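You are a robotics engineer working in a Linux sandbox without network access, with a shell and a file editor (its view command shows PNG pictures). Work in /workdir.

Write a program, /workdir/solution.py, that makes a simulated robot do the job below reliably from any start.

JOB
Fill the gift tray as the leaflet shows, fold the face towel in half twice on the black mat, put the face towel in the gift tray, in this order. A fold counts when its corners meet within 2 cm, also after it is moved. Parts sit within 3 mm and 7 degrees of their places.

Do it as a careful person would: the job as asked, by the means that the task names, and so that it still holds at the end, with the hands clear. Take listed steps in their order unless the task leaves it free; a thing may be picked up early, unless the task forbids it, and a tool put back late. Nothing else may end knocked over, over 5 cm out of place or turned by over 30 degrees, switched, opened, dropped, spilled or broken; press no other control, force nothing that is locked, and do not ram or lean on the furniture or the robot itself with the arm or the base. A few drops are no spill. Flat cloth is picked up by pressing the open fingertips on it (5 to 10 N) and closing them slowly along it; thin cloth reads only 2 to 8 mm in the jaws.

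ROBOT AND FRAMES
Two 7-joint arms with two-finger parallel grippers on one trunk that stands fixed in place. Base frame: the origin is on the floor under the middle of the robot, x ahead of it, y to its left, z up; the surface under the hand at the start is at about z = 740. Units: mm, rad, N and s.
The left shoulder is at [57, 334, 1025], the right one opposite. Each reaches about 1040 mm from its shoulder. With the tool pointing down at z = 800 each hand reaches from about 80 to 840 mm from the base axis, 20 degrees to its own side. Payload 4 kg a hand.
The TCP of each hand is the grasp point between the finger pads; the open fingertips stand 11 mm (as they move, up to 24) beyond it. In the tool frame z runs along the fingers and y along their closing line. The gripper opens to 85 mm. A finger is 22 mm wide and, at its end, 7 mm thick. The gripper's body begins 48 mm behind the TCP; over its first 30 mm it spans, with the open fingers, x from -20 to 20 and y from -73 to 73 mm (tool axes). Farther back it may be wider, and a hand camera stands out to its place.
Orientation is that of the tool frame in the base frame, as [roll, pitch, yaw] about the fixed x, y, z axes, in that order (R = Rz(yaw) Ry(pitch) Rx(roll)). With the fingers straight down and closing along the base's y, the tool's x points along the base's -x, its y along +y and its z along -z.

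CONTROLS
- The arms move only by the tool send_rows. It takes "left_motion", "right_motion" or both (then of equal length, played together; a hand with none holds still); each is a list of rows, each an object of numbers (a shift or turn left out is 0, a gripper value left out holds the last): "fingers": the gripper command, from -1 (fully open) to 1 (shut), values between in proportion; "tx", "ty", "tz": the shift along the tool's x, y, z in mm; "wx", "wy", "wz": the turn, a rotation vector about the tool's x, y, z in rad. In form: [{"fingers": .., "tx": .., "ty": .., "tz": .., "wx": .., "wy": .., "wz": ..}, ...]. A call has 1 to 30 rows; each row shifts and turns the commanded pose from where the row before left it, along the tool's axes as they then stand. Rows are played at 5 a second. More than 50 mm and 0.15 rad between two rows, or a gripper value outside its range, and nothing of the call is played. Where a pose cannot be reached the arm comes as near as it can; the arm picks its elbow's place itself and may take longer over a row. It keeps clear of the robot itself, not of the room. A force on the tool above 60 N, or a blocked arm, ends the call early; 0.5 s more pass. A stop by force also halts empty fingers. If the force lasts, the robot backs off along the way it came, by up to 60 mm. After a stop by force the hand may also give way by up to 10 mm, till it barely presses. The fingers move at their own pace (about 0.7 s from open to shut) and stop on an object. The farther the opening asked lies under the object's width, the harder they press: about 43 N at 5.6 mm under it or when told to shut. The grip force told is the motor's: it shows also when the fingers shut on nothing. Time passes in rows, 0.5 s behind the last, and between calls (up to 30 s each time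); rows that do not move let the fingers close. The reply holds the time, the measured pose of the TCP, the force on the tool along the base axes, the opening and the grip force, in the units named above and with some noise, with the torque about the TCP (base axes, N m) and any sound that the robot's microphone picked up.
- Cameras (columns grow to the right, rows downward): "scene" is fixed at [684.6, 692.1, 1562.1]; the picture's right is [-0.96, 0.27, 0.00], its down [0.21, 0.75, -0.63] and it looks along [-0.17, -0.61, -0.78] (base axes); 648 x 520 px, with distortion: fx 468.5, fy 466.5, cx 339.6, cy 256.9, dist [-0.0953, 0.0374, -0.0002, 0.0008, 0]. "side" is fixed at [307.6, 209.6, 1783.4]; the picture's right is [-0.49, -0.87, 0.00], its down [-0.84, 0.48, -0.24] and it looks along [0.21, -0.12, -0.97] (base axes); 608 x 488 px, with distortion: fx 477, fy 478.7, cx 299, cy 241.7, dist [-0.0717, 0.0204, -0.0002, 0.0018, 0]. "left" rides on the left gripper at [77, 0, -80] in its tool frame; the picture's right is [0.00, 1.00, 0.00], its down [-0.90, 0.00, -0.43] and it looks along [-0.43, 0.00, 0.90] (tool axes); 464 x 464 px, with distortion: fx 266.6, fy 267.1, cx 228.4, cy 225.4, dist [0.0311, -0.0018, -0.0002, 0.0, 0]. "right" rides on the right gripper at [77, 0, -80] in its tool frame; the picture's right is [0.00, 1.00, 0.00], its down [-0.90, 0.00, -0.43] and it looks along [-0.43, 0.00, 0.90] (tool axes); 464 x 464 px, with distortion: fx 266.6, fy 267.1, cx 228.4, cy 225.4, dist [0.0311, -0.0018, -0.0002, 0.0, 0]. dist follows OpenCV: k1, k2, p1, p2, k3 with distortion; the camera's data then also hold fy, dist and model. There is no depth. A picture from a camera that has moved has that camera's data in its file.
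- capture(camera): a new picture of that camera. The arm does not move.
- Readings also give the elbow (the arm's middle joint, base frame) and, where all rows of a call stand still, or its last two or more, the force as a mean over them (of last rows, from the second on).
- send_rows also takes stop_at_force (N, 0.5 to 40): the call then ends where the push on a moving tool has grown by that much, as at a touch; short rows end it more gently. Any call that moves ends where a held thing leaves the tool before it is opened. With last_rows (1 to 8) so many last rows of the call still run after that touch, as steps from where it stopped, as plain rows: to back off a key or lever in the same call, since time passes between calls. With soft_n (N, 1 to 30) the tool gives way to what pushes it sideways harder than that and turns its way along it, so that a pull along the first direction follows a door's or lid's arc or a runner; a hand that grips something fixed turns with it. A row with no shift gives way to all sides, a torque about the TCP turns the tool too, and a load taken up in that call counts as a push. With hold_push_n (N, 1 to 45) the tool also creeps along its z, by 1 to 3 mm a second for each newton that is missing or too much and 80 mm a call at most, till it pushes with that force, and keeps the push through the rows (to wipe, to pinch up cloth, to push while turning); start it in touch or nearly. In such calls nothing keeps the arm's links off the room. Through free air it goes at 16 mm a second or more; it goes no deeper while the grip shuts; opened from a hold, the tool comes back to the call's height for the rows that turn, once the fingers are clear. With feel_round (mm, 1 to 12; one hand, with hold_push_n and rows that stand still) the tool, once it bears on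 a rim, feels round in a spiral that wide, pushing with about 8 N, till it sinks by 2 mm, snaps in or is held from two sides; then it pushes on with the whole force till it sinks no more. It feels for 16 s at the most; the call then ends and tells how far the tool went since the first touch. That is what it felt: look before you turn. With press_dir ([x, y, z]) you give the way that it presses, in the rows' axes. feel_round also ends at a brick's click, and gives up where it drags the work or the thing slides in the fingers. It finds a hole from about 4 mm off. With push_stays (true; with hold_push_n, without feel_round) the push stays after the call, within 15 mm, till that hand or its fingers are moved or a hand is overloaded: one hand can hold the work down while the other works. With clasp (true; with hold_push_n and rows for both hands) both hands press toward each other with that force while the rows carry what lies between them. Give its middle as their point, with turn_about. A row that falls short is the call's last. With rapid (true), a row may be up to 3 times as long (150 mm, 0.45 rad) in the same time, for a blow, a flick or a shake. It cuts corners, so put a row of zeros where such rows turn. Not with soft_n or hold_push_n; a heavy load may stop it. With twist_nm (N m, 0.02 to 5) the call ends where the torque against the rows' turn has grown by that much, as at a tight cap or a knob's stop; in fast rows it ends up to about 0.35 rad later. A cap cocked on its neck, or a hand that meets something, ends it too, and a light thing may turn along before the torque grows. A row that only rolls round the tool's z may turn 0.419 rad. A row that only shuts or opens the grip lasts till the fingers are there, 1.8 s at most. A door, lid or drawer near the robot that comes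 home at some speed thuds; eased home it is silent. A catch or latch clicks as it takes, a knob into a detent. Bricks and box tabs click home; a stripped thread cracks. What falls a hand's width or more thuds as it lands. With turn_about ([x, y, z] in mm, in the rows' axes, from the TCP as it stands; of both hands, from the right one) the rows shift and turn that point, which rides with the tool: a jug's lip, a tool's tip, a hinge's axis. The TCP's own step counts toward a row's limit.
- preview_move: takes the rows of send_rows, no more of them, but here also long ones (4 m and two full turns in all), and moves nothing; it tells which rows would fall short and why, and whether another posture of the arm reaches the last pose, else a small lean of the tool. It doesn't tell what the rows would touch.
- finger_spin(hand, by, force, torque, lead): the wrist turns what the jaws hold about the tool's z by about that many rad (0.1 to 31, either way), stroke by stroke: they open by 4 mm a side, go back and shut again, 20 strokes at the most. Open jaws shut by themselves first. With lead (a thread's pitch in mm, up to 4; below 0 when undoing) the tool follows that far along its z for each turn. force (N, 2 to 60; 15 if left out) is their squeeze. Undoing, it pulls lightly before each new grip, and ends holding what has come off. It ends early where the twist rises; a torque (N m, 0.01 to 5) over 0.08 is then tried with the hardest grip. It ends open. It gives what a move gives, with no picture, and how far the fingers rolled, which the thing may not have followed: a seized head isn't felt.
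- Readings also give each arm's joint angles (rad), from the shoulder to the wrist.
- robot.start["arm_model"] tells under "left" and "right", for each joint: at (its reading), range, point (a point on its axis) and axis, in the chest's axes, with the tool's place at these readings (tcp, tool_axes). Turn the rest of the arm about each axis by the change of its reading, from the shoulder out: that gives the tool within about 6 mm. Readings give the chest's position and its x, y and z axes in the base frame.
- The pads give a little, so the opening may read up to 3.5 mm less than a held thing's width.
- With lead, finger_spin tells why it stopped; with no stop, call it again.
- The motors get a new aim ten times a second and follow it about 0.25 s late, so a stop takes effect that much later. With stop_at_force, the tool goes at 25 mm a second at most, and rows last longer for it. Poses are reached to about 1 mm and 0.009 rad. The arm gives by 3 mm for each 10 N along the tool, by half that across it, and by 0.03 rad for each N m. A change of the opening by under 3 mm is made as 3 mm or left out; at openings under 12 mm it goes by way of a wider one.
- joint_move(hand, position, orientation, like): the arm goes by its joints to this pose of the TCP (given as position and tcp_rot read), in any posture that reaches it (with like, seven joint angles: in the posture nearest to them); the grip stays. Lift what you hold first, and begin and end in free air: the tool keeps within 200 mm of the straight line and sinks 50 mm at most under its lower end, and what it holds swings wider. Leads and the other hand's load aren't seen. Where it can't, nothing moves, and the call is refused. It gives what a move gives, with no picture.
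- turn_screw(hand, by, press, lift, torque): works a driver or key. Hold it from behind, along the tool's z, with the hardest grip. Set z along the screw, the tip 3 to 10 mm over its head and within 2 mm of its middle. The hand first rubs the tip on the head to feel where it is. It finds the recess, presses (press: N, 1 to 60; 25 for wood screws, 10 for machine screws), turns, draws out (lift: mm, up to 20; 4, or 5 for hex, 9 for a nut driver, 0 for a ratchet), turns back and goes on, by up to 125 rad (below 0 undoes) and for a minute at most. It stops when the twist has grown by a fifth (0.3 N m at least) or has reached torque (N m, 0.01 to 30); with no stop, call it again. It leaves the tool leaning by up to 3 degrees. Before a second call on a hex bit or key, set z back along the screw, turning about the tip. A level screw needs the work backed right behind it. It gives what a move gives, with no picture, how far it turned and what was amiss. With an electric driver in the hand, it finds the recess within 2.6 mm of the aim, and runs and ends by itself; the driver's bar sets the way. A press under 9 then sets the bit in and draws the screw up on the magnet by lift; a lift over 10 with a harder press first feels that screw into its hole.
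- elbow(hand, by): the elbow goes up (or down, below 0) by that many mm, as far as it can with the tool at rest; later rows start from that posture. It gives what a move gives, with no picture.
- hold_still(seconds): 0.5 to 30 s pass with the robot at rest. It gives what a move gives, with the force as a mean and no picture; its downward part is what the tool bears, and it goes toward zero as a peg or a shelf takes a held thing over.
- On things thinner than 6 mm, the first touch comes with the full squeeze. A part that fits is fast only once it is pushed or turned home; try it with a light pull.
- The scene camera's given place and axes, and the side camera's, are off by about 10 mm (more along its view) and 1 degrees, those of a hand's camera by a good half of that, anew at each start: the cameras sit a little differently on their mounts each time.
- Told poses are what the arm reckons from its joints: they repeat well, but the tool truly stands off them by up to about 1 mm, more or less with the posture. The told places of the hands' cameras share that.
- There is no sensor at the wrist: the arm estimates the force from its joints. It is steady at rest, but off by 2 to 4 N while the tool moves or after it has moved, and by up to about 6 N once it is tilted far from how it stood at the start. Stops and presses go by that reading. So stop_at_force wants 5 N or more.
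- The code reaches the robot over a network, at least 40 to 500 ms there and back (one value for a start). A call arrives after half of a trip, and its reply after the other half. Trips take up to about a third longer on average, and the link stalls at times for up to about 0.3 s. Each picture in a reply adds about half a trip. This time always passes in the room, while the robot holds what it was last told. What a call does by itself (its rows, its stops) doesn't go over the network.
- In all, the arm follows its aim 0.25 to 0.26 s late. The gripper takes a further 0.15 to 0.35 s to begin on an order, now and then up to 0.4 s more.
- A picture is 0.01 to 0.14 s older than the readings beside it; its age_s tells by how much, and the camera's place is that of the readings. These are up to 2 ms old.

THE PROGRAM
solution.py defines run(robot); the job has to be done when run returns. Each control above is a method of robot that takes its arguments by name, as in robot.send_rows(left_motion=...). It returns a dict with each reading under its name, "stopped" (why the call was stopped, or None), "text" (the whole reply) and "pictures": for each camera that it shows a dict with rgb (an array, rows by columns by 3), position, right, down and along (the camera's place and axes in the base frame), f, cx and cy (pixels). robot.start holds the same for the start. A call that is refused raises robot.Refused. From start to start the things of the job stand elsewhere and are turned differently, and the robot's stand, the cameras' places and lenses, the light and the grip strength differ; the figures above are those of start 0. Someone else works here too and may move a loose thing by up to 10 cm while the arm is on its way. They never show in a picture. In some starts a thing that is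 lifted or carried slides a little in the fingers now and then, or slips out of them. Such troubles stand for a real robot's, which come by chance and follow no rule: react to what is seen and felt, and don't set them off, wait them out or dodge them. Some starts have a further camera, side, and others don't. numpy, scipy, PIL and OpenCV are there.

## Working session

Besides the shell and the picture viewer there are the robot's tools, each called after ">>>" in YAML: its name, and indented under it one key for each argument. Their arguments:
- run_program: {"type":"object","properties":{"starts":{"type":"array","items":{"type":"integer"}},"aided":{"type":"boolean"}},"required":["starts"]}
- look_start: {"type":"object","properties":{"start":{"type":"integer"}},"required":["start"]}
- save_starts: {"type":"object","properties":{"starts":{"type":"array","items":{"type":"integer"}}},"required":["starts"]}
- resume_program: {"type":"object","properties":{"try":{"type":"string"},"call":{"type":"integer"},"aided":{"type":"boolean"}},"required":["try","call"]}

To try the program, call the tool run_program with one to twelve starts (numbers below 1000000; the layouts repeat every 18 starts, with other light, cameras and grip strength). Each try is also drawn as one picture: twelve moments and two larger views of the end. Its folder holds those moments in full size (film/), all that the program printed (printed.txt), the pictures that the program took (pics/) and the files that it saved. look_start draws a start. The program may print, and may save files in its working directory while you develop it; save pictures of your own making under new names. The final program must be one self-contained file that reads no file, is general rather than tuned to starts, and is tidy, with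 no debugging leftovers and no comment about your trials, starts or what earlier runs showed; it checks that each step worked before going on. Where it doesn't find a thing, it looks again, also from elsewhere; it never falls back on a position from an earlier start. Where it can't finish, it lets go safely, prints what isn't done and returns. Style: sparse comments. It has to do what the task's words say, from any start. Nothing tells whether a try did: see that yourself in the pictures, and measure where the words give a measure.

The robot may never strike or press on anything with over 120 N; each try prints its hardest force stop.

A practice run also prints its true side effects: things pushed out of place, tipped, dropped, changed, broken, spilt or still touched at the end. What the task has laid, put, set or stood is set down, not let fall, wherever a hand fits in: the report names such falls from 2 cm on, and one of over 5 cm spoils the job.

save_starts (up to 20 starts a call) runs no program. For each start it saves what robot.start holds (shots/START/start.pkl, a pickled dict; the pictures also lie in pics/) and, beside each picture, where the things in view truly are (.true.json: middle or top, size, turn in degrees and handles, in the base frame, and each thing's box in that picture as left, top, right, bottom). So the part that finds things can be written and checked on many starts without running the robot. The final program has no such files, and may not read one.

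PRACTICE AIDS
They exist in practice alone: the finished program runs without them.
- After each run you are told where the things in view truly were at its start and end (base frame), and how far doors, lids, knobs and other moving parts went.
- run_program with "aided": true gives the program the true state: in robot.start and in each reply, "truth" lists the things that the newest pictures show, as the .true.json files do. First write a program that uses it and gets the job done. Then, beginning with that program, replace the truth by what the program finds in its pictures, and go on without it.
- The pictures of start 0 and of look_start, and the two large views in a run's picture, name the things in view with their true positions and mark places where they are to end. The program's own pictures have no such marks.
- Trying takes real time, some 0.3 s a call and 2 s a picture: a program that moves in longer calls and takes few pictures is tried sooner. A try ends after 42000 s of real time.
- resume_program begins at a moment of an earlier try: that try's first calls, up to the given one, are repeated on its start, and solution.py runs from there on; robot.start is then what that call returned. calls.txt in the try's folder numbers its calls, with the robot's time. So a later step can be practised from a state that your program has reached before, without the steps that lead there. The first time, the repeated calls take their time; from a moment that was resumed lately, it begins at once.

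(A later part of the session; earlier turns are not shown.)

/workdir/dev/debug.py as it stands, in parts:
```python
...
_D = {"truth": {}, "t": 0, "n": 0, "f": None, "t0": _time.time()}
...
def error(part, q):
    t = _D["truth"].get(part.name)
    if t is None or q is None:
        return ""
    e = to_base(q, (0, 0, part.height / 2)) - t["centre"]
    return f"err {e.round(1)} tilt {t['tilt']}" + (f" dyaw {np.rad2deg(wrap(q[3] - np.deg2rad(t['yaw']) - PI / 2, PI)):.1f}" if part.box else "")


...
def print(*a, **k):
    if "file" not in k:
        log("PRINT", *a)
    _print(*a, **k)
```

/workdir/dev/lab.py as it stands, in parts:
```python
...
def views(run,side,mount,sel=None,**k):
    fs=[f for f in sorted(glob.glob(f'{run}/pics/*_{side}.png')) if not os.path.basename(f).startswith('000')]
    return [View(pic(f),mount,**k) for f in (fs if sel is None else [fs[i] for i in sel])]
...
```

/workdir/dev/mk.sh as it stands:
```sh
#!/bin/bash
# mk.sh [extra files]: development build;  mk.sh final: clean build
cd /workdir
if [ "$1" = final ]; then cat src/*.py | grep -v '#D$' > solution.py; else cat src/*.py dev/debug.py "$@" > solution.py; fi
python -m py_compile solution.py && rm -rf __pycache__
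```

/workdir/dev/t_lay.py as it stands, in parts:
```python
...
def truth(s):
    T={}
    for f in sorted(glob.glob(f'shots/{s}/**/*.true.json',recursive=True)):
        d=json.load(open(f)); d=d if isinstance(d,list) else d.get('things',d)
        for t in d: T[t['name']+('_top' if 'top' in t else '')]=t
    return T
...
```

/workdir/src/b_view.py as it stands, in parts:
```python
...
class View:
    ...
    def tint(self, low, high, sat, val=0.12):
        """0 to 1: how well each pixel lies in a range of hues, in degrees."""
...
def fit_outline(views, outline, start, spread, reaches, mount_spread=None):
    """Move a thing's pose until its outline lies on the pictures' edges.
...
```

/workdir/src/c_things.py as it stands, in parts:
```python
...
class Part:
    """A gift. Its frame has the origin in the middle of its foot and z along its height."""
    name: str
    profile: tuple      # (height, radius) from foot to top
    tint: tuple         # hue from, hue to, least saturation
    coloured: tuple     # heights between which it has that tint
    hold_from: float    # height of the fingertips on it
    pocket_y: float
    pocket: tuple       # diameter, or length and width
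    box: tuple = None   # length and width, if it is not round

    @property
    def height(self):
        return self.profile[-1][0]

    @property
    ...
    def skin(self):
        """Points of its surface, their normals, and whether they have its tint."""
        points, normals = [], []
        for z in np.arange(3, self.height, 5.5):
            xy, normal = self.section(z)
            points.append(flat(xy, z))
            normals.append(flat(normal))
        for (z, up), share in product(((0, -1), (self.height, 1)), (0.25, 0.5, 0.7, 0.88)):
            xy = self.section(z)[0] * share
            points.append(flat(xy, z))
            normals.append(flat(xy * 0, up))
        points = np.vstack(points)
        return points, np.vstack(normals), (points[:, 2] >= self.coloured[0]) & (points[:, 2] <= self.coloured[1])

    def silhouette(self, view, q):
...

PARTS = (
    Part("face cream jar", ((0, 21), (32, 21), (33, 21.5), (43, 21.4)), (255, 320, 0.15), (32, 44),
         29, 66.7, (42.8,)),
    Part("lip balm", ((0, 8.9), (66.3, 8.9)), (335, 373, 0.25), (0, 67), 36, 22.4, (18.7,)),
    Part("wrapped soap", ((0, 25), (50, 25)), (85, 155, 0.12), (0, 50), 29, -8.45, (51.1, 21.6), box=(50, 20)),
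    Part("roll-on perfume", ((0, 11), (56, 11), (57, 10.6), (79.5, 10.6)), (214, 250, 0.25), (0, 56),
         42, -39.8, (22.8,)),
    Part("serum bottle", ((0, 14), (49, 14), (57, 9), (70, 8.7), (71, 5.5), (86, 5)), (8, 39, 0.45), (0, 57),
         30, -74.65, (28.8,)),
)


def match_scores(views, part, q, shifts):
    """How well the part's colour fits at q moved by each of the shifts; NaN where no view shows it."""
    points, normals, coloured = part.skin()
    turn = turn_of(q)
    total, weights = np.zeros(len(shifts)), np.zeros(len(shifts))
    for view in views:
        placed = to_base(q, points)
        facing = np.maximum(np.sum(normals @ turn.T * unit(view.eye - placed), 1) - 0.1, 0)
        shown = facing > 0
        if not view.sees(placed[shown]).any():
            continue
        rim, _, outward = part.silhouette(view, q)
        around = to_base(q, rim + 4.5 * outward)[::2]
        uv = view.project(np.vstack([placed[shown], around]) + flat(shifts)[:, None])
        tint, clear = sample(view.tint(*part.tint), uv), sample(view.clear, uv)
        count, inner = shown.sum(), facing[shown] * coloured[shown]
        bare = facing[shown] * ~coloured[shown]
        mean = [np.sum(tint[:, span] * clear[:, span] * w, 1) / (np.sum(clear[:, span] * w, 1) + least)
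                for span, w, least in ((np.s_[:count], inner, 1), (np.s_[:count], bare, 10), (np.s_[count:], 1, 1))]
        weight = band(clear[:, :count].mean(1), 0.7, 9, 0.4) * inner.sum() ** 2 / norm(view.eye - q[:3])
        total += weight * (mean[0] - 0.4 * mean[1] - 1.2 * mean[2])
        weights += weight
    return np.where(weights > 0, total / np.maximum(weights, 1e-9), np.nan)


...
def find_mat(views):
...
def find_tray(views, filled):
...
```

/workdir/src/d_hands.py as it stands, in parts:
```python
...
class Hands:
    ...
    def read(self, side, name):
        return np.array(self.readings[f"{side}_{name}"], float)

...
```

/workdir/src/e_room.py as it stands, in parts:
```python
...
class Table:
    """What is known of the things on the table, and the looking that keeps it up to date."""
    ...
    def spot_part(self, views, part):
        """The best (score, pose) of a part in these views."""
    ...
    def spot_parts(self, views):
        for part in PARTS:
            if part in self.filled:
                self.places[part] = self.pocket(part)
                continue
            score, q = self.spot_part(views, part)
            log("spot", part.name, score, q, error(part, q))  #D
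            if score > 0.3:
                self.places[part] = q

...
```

View /workdir/view/a.png

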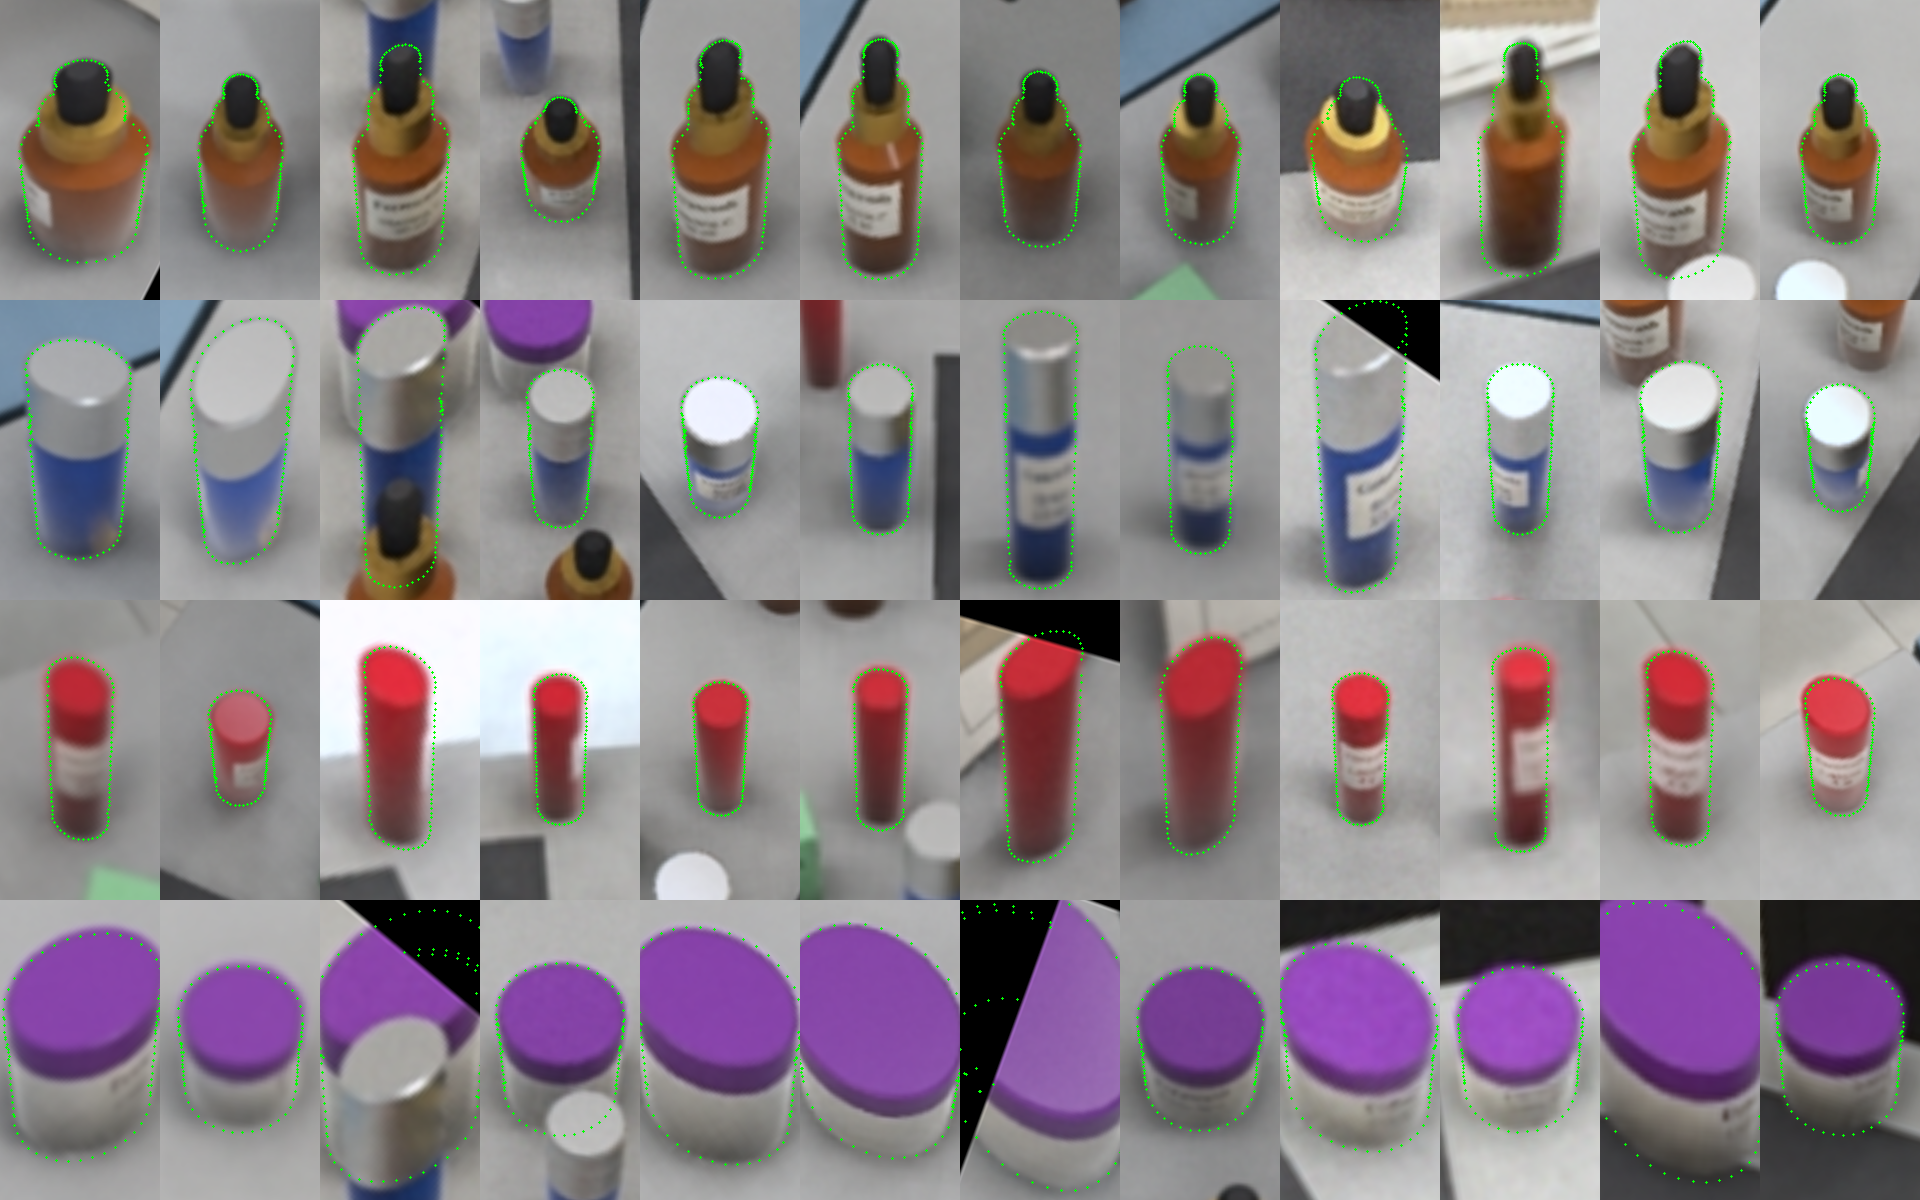

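```bash
cd /workdir && python - <<'E'
p='/workdir/src/c_things.py'; s=open(p).read()
s=s.replace('''    coloured: tuple     # heights between which it has that tint
''','''    coloured: tuple     # heights between which it has that tint
    faint: float        # how much of the tint shows below them
''')
s=s.replace('"""Points of its surface, their normals, and whether they have its tint."""','"""Points of its surface, their normals, and how much of its tint they have."""')
s=s.replace('''        return points, np.vstack(normals), (points[:, 2] >= self.coloured[0]) & (points[:, 2] <= self.coloured[1])
''','''        tinted = np.where(points[:, 2] < self.coloured[0], self.faint, points[:, 2] <= self.coloured[1])
        return points, np.vstack(normals), tinted
''')
a=s.index('PARTS = ('); b=s.index('def match_scores')
s=s[:a]+'''PARTS = (
    Part("face cream jar", ((0, 21), (32, 21), (33, 21.5), (43, 21.4)), (255, 320, 0.15), (32, 44), 0,
         29, 66.7, (42.8,)),
    Part("lip balm", ((0, 8.9), (66.3, 8.9)), (335, 373, 0.25), (48, 67), 0.3, 36, 22.4, (18.7,)),
    Part("wrapped soap", ((0, 25), (50, 25)), (85, 155, 0.12), (0, 50), 0, 29, -8.45, (51.1, 21.6), box=(50, 20)),
    Part("roll-on perfume", ((0, 11), (56, 11), (57, 10.6), (79.5, 10.6)), (214, 250, 0.22), (44, 56), 0.2,
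         42, -39.8, (22.8,)),
    Part("serum bottle", ((0, 14), (49, 14), (57, 9), (70, 8.7), (71, 5.5), (86, 5)), (8, 44, 0.45), (42, 70), 0.1,
         30, -74.65, (28.8,)),
)


'''+s[b:]
s=s.replace("bare = facing[shown] * ~coloured[shown]","bare = facing[shown] * (coloured[shown] == 0)")
open(p,'w').write(s)
E
cat > dev/t_spot.py <<'E'
exec(open('/workdir/dev/lab.py').read())
for run in sorted(glob.glob('runs/006_*')):
    T=json.load(open(run+'/truth.json')); _D['truth']=T; ml=np.zeros(6); mr=np.zeros(6); L=views(run,'left',ml); Rv=views(run,'right',mr)
    tb=Table(None); tb.mat=find_mat([L[0],Rv[0]]); tb.tray=find_tray([Rv[0]],())
    tb.mat,sh=fit_outline([L[i] for i in (1,2,3,4)],mat_outline,tb.mat,[10,10,0.1,0.05,1e-4,1e-4],(10,6,4,2,2),[6,6,6,.012,.012,.012])
    for part in PARTS:
        o=[]
        for vs in (L[1:5],L[1:2],L[:1]):
            s,q=tb.spot_part(vs,part); o.append(f'{s:.2f} {error(part,q)[4:24]:22s}')
        print(run[9:],f'{part.name:16s}',*o)
E
python dev/t_spot.py
```

```text
start0 face cream jar   0.98 [-0.4  0.1 -0.5] til   0.97 [ 1.9 -0.3 -0.5] til   0.00                       
start0 lip balm         0.92 [ 1.9 -0.2  0.1] til   0.99 [ 0.6 -0.3  0.1] til   0.93 [-0.9 -1.7  0.1] til  
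start0 wrapped soap     0.97 [ 0.2 -0.1  0. ] til   0.96 [-1.1 -0.6  0. ] til   0.95 [ 0.9 -1.6  0. ] til  
start0 roll-on perfume  0.75 [ 0.5 -1.  -0.2] til   0.58 [-11.2  -2.8  -0.2]    0.00                       
start0 serum bottle     0.81 [ 4.2 -2.4 -1. ] til   0.78 [-4.  -1.6 -1. ] til   0.75 [-5.  -2.7 -1. ] til  
start11 face cream jar   0.97 [-0.4 -0.3 -0.5] til   0.97 [ 0.4 -0.5 -0.5] til   0.96 [ 1.3 -0.  -0.5] til  
start11 lip balm         0.94 [ 0.5 -2.7  0.1] til   0.99 [-0.7 -1.3  0.1] til   0.98 [-0.6 -1.4  0.1] til  
start11 wrapped soap     0.96 [-2.3 -0.4  0. ] til   0.98 [ 0.6 -2.1  0. ] til   0.95 [-1.8  0.8  0. ] til  
start11 roll-on perfume  0.56 [-1.1 -1.9 -0.2] til   0.61 [-1.1 -1.9 -0.2] til   0.61 [-0.3 -1.4 -0.2] til  
start11 serum bottle     0.74 [ 5.5 -0.8 -1. ] til   0.80 [ 5.5 -0.8 -1. ] til   0.78 [ 5.6  1.6 -1. ] til  
start13 face cream jar   0.97 [ 0.5 -0.7 -0.5] til   0.97 [ 0.5 -0.7 -0.5] til   0.96 [ 0.2 -3.6 -0.5] til  
start13 lip balm         0.96 [ 0.7 -0.5  0.1] til   0.95 [ 0.5 -1.4  0.1] til   0.00                       
start13 wrapped soap     0.97 [-1.1 -0.   0. ] til   0.97 [-1.1 -0.   0. ] til   0.00                       
start13 roll-on perfume  0.73 [ 1.3  0.7 -0.2] til   0.72 [-2.6 -0.8 -0.2] til   0.36 [-19.4 -12.2  -0.2]   
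start13 serum bottle     0.76 [ 5.7  2.5 -1. ] til   0.72 [ 5.5 -0.5 -1. ] til   0.44 [  -2.1 -370.1   -1.  
start16 face cream jar   0.97 [-0.3  0.1 -0.5] til   0.97 [ 0.5 -0.4 -0.5] til   0.97 [ 0.4 -0.6 -0.5] til  
start16 lip balm         0.95 [0.5 0.4 0.1] tilt 0   0.92 [-3.2 -0.3  0.1] til   0.93 [-3.2 -1.   0.1] til  
start16 wrapped soap     0.95 [-0.6 -1.8  0. ] til   0.98 [-0.2 -0.4  0. ] til   0.96 [ 0.9 -1.9  0. ] til  
start16 roll-on perfume  0.47 [ 2.8 -0.7 -0.2] til   0.53 [ 2.8 -0.7 -0.2] til   0.34 [-28.8  -7.6  -0.2]   
start16 serum bottle     0.79 [-3.3  1.5 -1. ] til   0.51 [-0.8  2.  -1. ] til   0.77 [ 5.4  3.4 -1. ] til  
start2 face cream jar   0.97 [-1.2 -0.6 -0.5] til   0.99 [-1.2 -0.6 -0.5] til   0.98 [ 1.9 -0.6 -0.5] til  
start2 lip balm         0.92 [-1.4 -1.1  0.1] til   0.90 [-1.4 -1.1  0.1] til   0.91 [-0.9 -2.1  0.1] til  
start2 wrapped soap     0.97 [-0.2 -1.9  0. ] til   0.95 [-1.4 -2.3  0. ] til   0.97 [ 0.7 -2.1  0. ] til  
start2 roll-on perfume  0.21 [-32.2  -2.2  -0.2]    0.38 [-32.2  -2.2  -0.2]    0.31 [-7.6  7.  -0.2] til  
start2 serum bottle     0.82 [ 5.2 -4.3 -1. ] til   0.85 [-0.8 -3.8  1. ] til   0.81 [ 3.7 -4.  -1. ] til  
start7 face cream jar   0.96 [-1.3 -1.6 -1.5] til   0.97 [-2.7  1.4 -1.5] til   0.97 [-2.7  1.4 -1.5] til  
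start7 lip balm         0.93 [-1.8  0.1  0.1] til   0.98 [-1.1  0.2  0.1] til   0.98 [-1.4 -0.4  0.1] til  
start7 wrapped soap     0.89 [-1.2 -1.2  0. ] til   0.94 [ 0.9 -2.4  0. ] til   0.93 [-2.7  0.5  0. ] til  
start7 roll-on perfume  0.35 [-0.1 -0.7 -0.2] til   0.57 [-0.1 -0.7 -0.2] til   0.53 [-1.5 -1.4 -0.2] til  
start7 serum bottle     0.74 [ 4.5 -0.9 -1. ] til   0.80 [ 4.5 -0.9 -1. ] til   0.78 [ 4.  -1.2 -1. ] til  
```

```bash
cd /workdir && sed -i 's/if score > 0.3:/if score > 0.2:/' src/e_room.py && dev/mk.sh && echo ok
```

```text
ok
```

>>> run_program:
  starts: [0,2,7,11]
  aided: true

```text
start 0: the program crashed; ended at 491 s after 252 calls; force stops 0; side effects: none; picture: runs/007_start0/film.png
truly, at the start (base frame, mm): gift tray middle [573.0, -137.0, 757.0], turned -176.0 degrees; face cream jar middle [689.0, 401.0, 762.0], turned -8.0 degrees; serum bottle middle [845.0, 311.0, 784.0], turned 141.0 degrees; wrapped soap middle [486.0, 378.0, 765.0], turned -40.0 degrees; lip balm middle [420.0, 386.0, 773.0], turned 75.0 degrees; roll-on perfume middle [836.0, 421.0, 780.0], turned -174.0 degrees; face towel middle [643.0, 217.0, 760.0], its own corners [[579.0, 207.0, 745.0], [629.0, 109.0, 747.0], [777.0, 289.0, 743.0], [529.0, 328.0, 745.0]], 41% lying open; black mat top [575.0, 130.0, 742.0], turned 90.0 degrees; gift tray top [571.0, -104.0, 747.0], turned 4.0 degrees; saddle hook middle [506.0, 535.0, 771.0], turned -90.0 degrees; saddle hook middle [506.0, 580.0, 771.0], turned -90.0 degrees; rack post middle [655.0, 555.0, 818.0], turned 90.0 degrees; hook holder middle [528.0, 580.0, 760.0], turned -90.0 degrees; saddle hook middle [506.0, 625.0, 771.0], turned -90.0 degrees
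truly, at the end (base frame, mm): gift tray middle [584.0, -131.0, 757.0], turned 178.0 degrees; face cream jar middle [647.0, -252.0, 774.0], turned 30.0 degrees; serum bottle middle [753.0, 245.0, 759.0], turned 132.0 degrees; wrapped soap middle [572.0, -250.0, 777.0], turned -1.0 degrees; lip balm middle [604.0, -251.0, 786.0], turned 101.0 degrees; roll-on perfume middle [541.0, -248.0, 792.0], turned -168.0 degrees; face towel middle [641.0, 216.0, 760.0], its own corners [[579.0, 207.0, 745.0], [629.0, 109.0, 747.0], [770.0, 277.0, 743.0], [530.0, 330.0, 745.0]], 40% lying open; black mat top [575.0, 130.0, 742.0], turned 90.0 degrees; gift tray top [585.0, -99.0, 747.0], turned -2.0 degrees; saddle hook middle [506.0, 535.0, 771.0], turned -90.0 degrees; rack post middle [655.0, 555.0, 818.0], turned 90.0 degrees; yellow nail polish middle [506.0, -405.0, 774.0], turned -90.0 degrees; blue nail polish middle [572.0, -405.0, 774.0], turned -90.0 degrees; saddle hook middle [506.0, 580.0, 771.0], turned -90.0 degrees; beige foundation bottle middle [638.0, -405.0, 776.0], turned -90.0 degrees; lipstick cap middle [440.0, -405.0, 760.0], turned 90.0 degrees
serum bottle: it slipped out of the fingers; trying again
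serum bottle: the fingers did not close on it; trying again
serum bottle: the hand cannot get at it; trying again
serum bottle: the hand cannot get at it; trying again
serum bottle: the hand cannot get at it; trying again
serum bottle: the hand cannot get at it; trying again
serum bottle: the hand cannot get at it; trying again
serum bottle: the hand cannot get at it; trying again
Traceback (most recent call last):
  File "solution.py", line 1034, in run
    Filler(table).fill()
    ~~~~~~~~~~~~~~~~~~^^
  File "solution.py", line 865, in fill
    raise Trouble(f"the {part.name} is not in its pocket")
<run_path>.Trouble: the serum bottle is not in its pocket

start 2: the program crashed; ended at 290 s after 190 calls; force stops 0; side effects: none; picture: runs/007_start2/film.png
truly, at the start (base frame, mm): gift tray middle [440.0, -274.0, 757.0], turned -68.0 degrees; face cream jar middle [258.0, 226.0, 762.0], turned 107.0 degrees; serum bottle middle [610.0, 88.0, 784.0], turned 80.0 degrees; wrapped soap middle [486.0, 246.0, 765.0], turned -91.0 degrees; lip balm middle [695.0, 143.0, 773.0], turned -59.0 degrees; roll-on perfume middle [684.0, 216.0, 780.0], turned -34.0 degrees; face towel middle [419.0, 46.0, 761.0], its own corners [[342.0, 9.0, 745.0], [441.0, -55.0, 748.0], [524.0, 168.0, 746.0], [299.0, 73.0, 745.0]], 36% lying open; black mat top [425.0, -20.0, 742.0], turned 90.0 degrees; gift tray top [410.0, -286.0, 746.0], turned 112.0 degrees; gift tray leaflet middle [768.0, -112.0, 873.0], turned -94.0 degrees; saddle hook middle [356.0, 385.0, 771.0], turned -90.0 degrees; rack post middle [505.0, 405.0, 818.0], turned 90.0 degrees; saddle hook middle [356.0, 430.0, 771.0], turned -90.0 degrees; beige foundation bottle middle [488.0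, -555.0, 776.0], turned -90.0 degrees; cream foundation bottle middle [554.0, -555.0, 776.0], turned -90.0 degrees; hook holder middle [377.0, 430.0, 760.0], turned -90.0 degrees
truly, at the end (base frame, mm): gift tray middle [441.0, -274.0, 757.0], turned -68.0 degrees; face cream jar middle [524.0, -168.0, 777.0], turned -144.0 degrees; serum bottle middle [610.0, 88.0, 784.0], turned 80.0 degrees; wrapped soap middle [553.0, -237.0, 779.0], turned 113.0 degrees; lip balm middle [541.0, -208.0, 788.0], turned 80.0 degrees; roll-on perfume middle [684.0, 216.0, 780.0], turned -34.0 degrees; face towel middle [419.0, 46.0, 761.0], its own corners [[342.0, 9.0, 745.0], [441.0, -55.0, 748.0], [524.0, 168.0, 746.0], [299.0, 73.0, 745.0]], 36% lying open; black mat top [425.0, -20.0, 742.0], turned 90.0 degrees; gift tray top [411.0, -286.0, 746.0], turned 112.0 degrees; saddle hook middle [356.0, 385.0, 771.0], turned -90.0 degrees; rack post middle [505.0, 405.0, 818.0], turned 90.0 degrees; saddle hook middle [356.0, 430.0, 771.0], turned -90.0 degrees; blue nail polish middle [422.0, -555.0, 774.0], turned -90.0 degrees; yellow nail polish middle [356.0, -555.0, 774.0], turned -90.0 degrees; beige foundation bottle middle [488.0, -555.0, 776.0], turned -90.0 degrees; hook holder middle [377.0, 430.0, 760.0], turned -90.0 degrees
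wrapped soap: it slipped out of the fingers; trying again
roll-on perfume: the hand cannot get at it; trying again
roll-on perfume: the hand cannot get at it; trying again
roll-on perfume: the hand cannot get at it; trying again
roll-on perfume: the hand cannot get at it; trying again
roll-on perfume: the hand cannot get at it; trying again
roll-on perfume: the hand cannot get at it; trying again
roll-on perfume: the hand cannot get at it; trying again
roll-on perfume: the hand cannot get at it; trying again
Traceback (most recent call last):
  File "solution.py", line 1034, in run
    Filler(table).fill()
    ~~~~~~~~~~~~~~~~~~^^
  File "solution.py", line 865, in fill
    raise Trouble(f"the {part.name} is not in its pocket")
<run_path>.Trouble: the roll-on perfume is not in its pocket

start 7: the program crashed; ended at 225 s after 161 calls; force stops 0; side effects: none; picture: runs/007_start7/film.png
truly, at the start (base frame, mm): gift tray middle [547.0, -275.0, 757.0], turned 43.0 degrees; face cream jar middle [343.0, 90.0, 763.0], turned 162.0 degrees; serum bottle middle [602.0, 237.0, 784.0], turned -104.0 degrees; wrapped soap middle [454.0, 261.0, 765.0], turned 54.0 degrees; lip balm middle [346.0, 259.0, 773.0], turned 58.0 degrees; roll-on perfume middle [540.0, 212.0, 780.0], turned 48.0 degrees; face towel middle [586.0, 7.0, 762.0], its own corners [[522.0, -30.0, 745.0], [625.0, -83.0, 748.0], [653.0, 141.0, 747.0], [523.0, -19.0, 795.0]], 30% lying open; black mat top [525.0, -20.0, 742.0], turned 90.0 degrees; gift tray top [569.0, -299.0, 746.0], turned -137.0 degrees; saddle hook middle [456.0, 385.0, 771.0], turned -90.0 degrees; rack post middle [605.0, 405.0, 818.0], turned 90.0 degrees; saddle hook middle [456.0, 430.0, 771.0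], turned -90.0 degrees; hook holder middle [478.0, 430.0, 760.0], turned -90.0 degrees; gift tray leaflet middle [853.0, 25.0, 873.0], turned -88.0 degrees; rack post middle [605.0, 475.0, 818.0], turned 90.0 degrees; saddle hook middle [456.0, 475.0, 771.0], turned -90.0 degrees
truly, at the end (base frame, mm): gift tray middle [547.0, -275.0, 757.0], turned 43.0 degrees; face cream jar middle [418.0, -234.0, 776.0], turned 34.0 degrees; serum bottle middle [602.0, 237.0, 784.0], turned -104.0 degrees; wrapped soap middle [473.0, -183.0, 779.0], turned 43.0 degrees; lip balm middle [449.0, -204.0, 788.0], turned -67.0 degrees; roll-on perfume middle [540.0, 212.0, 780.0], turned 48.0 degrees; face towel middle [586.0, 7.0, 762.0], its own corners [[522.0, -30.0, 745.0], [625.0, -83.0, 748.0], [653.0, 141.0, 747.0], [523.0, -19.0, 795.0]], 30% lying open; black mat top [525.0, -20.0, 742.0], turned 90.0 degrees; gift tray top [569.0, -299.0, 746.0], turned -137.0 degrees; saddle hook middle [456.0, 385.0, 771.0], turned -90.0 degrees; rack post middle [605.0, 405.0, 818.0], turned 90.0 degrees; saddle hook middle [456.0, 430.0, 771.0], turned -90.0 degrees; blue nail polish middle [522.0, -555.0, 774.0], turned -90.0 degrees; yellow nail polish middle [456.0, -555.0, 774.0], turned -90.0 degrees; beige foundation bottle middle [588.0, -555.0, 776.0], turned -90.0 degrees; hook holder middle [478.0, 430.0, 760.0], turned -90.0 degrees
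face cream jar: something is in the fingers' way; trying again
roll-on perfume: the hand cannot get at it; trying again
roll-on perfume: the hand cannot get at it; trying again
roll-on perfume: the hand cannot get at it; trying again
roll-on perfume: the hand cannot get at it; trying again
roll-on perfume: the hand cannot get at it; trying again
roll-on perfume: the hand cannot get at it; trying again
roll-on perfume: the hand cannot get at it; trying again
roll-on perfume: the hand cannot get at it; trying again
Traceback (most recent call last):
  File "solution.py", line 1034, in run
    Filler(table).fill()
    ~~~~~~~~~~~~~~~~~~^^
  File "solution.py", line 865, in fill
    raise Trouble(f"the {part.name} is not in its pocket")
<run_path>.Trouble: the roll-on perfume is not in its pocket

start 11: the program crashed; ended at 276 s after 174 calls; force stops 0; side effects: none; picture: runs/007_start11/film.png
truly, at the start (base frame, mm): gift tray middle [585.0, -238.0, 757.0], turned -12.0 degrees; face cream jar middle [740.0, 304.0, 762.0], turned 93.0 degrees; serum bottle middle [622.0, 272.0, 784.0], turned -59.0 degrees; wrapped soap middle [477.0, 293.0, 765.0], turned -137.0 degrees; lip balm middle [390.0, 252.0, 773.0], turned -176.0 degrees; roll-on perfume middle [674.0, 287.0, 780.0], turned 87.0 degrees; face towel middle [578.0, 121.0, 761.0], its own corners [[500.0, 136.0, 745.0], [549.0, 25.0, 748.0], [707.0, 187.0, 746.0], [473.0, 151.0, 771.0]], 30% lying open; black mat top [575.0, 30.0, 742.0], turned 90.0 degrees; gift tray top [578.0, -269.0, 746.0], turned 168.0 degrees; saddle hook middle [506.0, 435.0, 771.0], turned -90.0 degrees; saddle hook middle [506.0, 480.0, 771.0], turned -90.0 degrees; rack post middle [655.0,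 455.0, 818.0], turned 90.0 degrees; yellow nail polish middle [506.0, -505.0, 774.0], turned -90.0 degrees; hook holder middle [527.0, 480.0, 760.0], turned -90.0 degrees; lipstick cap middle [440.0, -505.0, 760.0], turned 90.0 degrees; blue nail polish middle [572.0, -505.0, 774.0], turned -90.0 degrees
truly, at the end (base frame, mm): gift tray middle [585.0, -238.0, 757.0], turned -12.0 degrees; face cream jar middle [545.0, -108.0, 776.0], turned -68.0 degrees; serum bottle middle [622.0, 272.0, 784.0], turned -59.0 degrees; wrapped soap middle [618.0, -124.0, 779.0], turned -13.0 degrees; lip balm middle [588.0, -118.0, 788.0], turned 26.0 degrees; roll-on perfume middle [674.0, 287.0, 780.0], turned 87.0 degrees; face towel middle [578.0, 121.0, 761.0], its own corners [[500.0, 136.0, 745.0], [549.0, 25.0, 748.0], [707.0, 187.0, 746.0], [473.0, 151.0, 771.0]], 30% lying open; black mat top [575.0, 30.0, 742.0], turned 90.0 degrees; gift tray top [578.0, -269.0, 747.0], turned 168.0 degrees; saddle hook middle [506.0, 435.0, 771.0], turned -90.0 degrees; yellow nail polish middle [506.0, -505.0, 774.0], turned -90.0 degrees; blue nail polish middle [572.0, -505.0, 774.0], turned -90.0 degrees; rack post middle [655.0, 455.0, 818.0], turned 90.0 degrees; saddle hook middle [506.0, 480.0, 771.0], turned -90.0 degrees; beige foundation bottle middle [638.0, -505.0, 776.0], turned -90.0 degrees; lipstick cap middle [440.0, -505.0, 760.0], turned 90.0 degrees
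roll-on perfume: the hand cannot get at it; trying again
roll-on perfume: the hand cannot get at it; trying again
roll-on perfume: the hand cannot get at it; trying again
roll-on perfume: the hand cannot get at it; trying again
roll-on perfume: the hand cannot get at it; trying again
roll-on perfume: the hand cannot get at it; trying again
roll-on perfume: the hand cannot get at it; trying again
roll-on perfume: the hand cannot get at it; trying again
Traceback (most recent call last):
  File "solution.py", line 1034, in run
    Filler(table).fill()
    ~~~~~~~~~~~~~~~~~~^^
  File "solution.py", line 865, in fill
    raise Trouble(f"the {part.name} is not in its pocket")
<run_path>.Trouble: the roll-on perfume is not in its pocket
```

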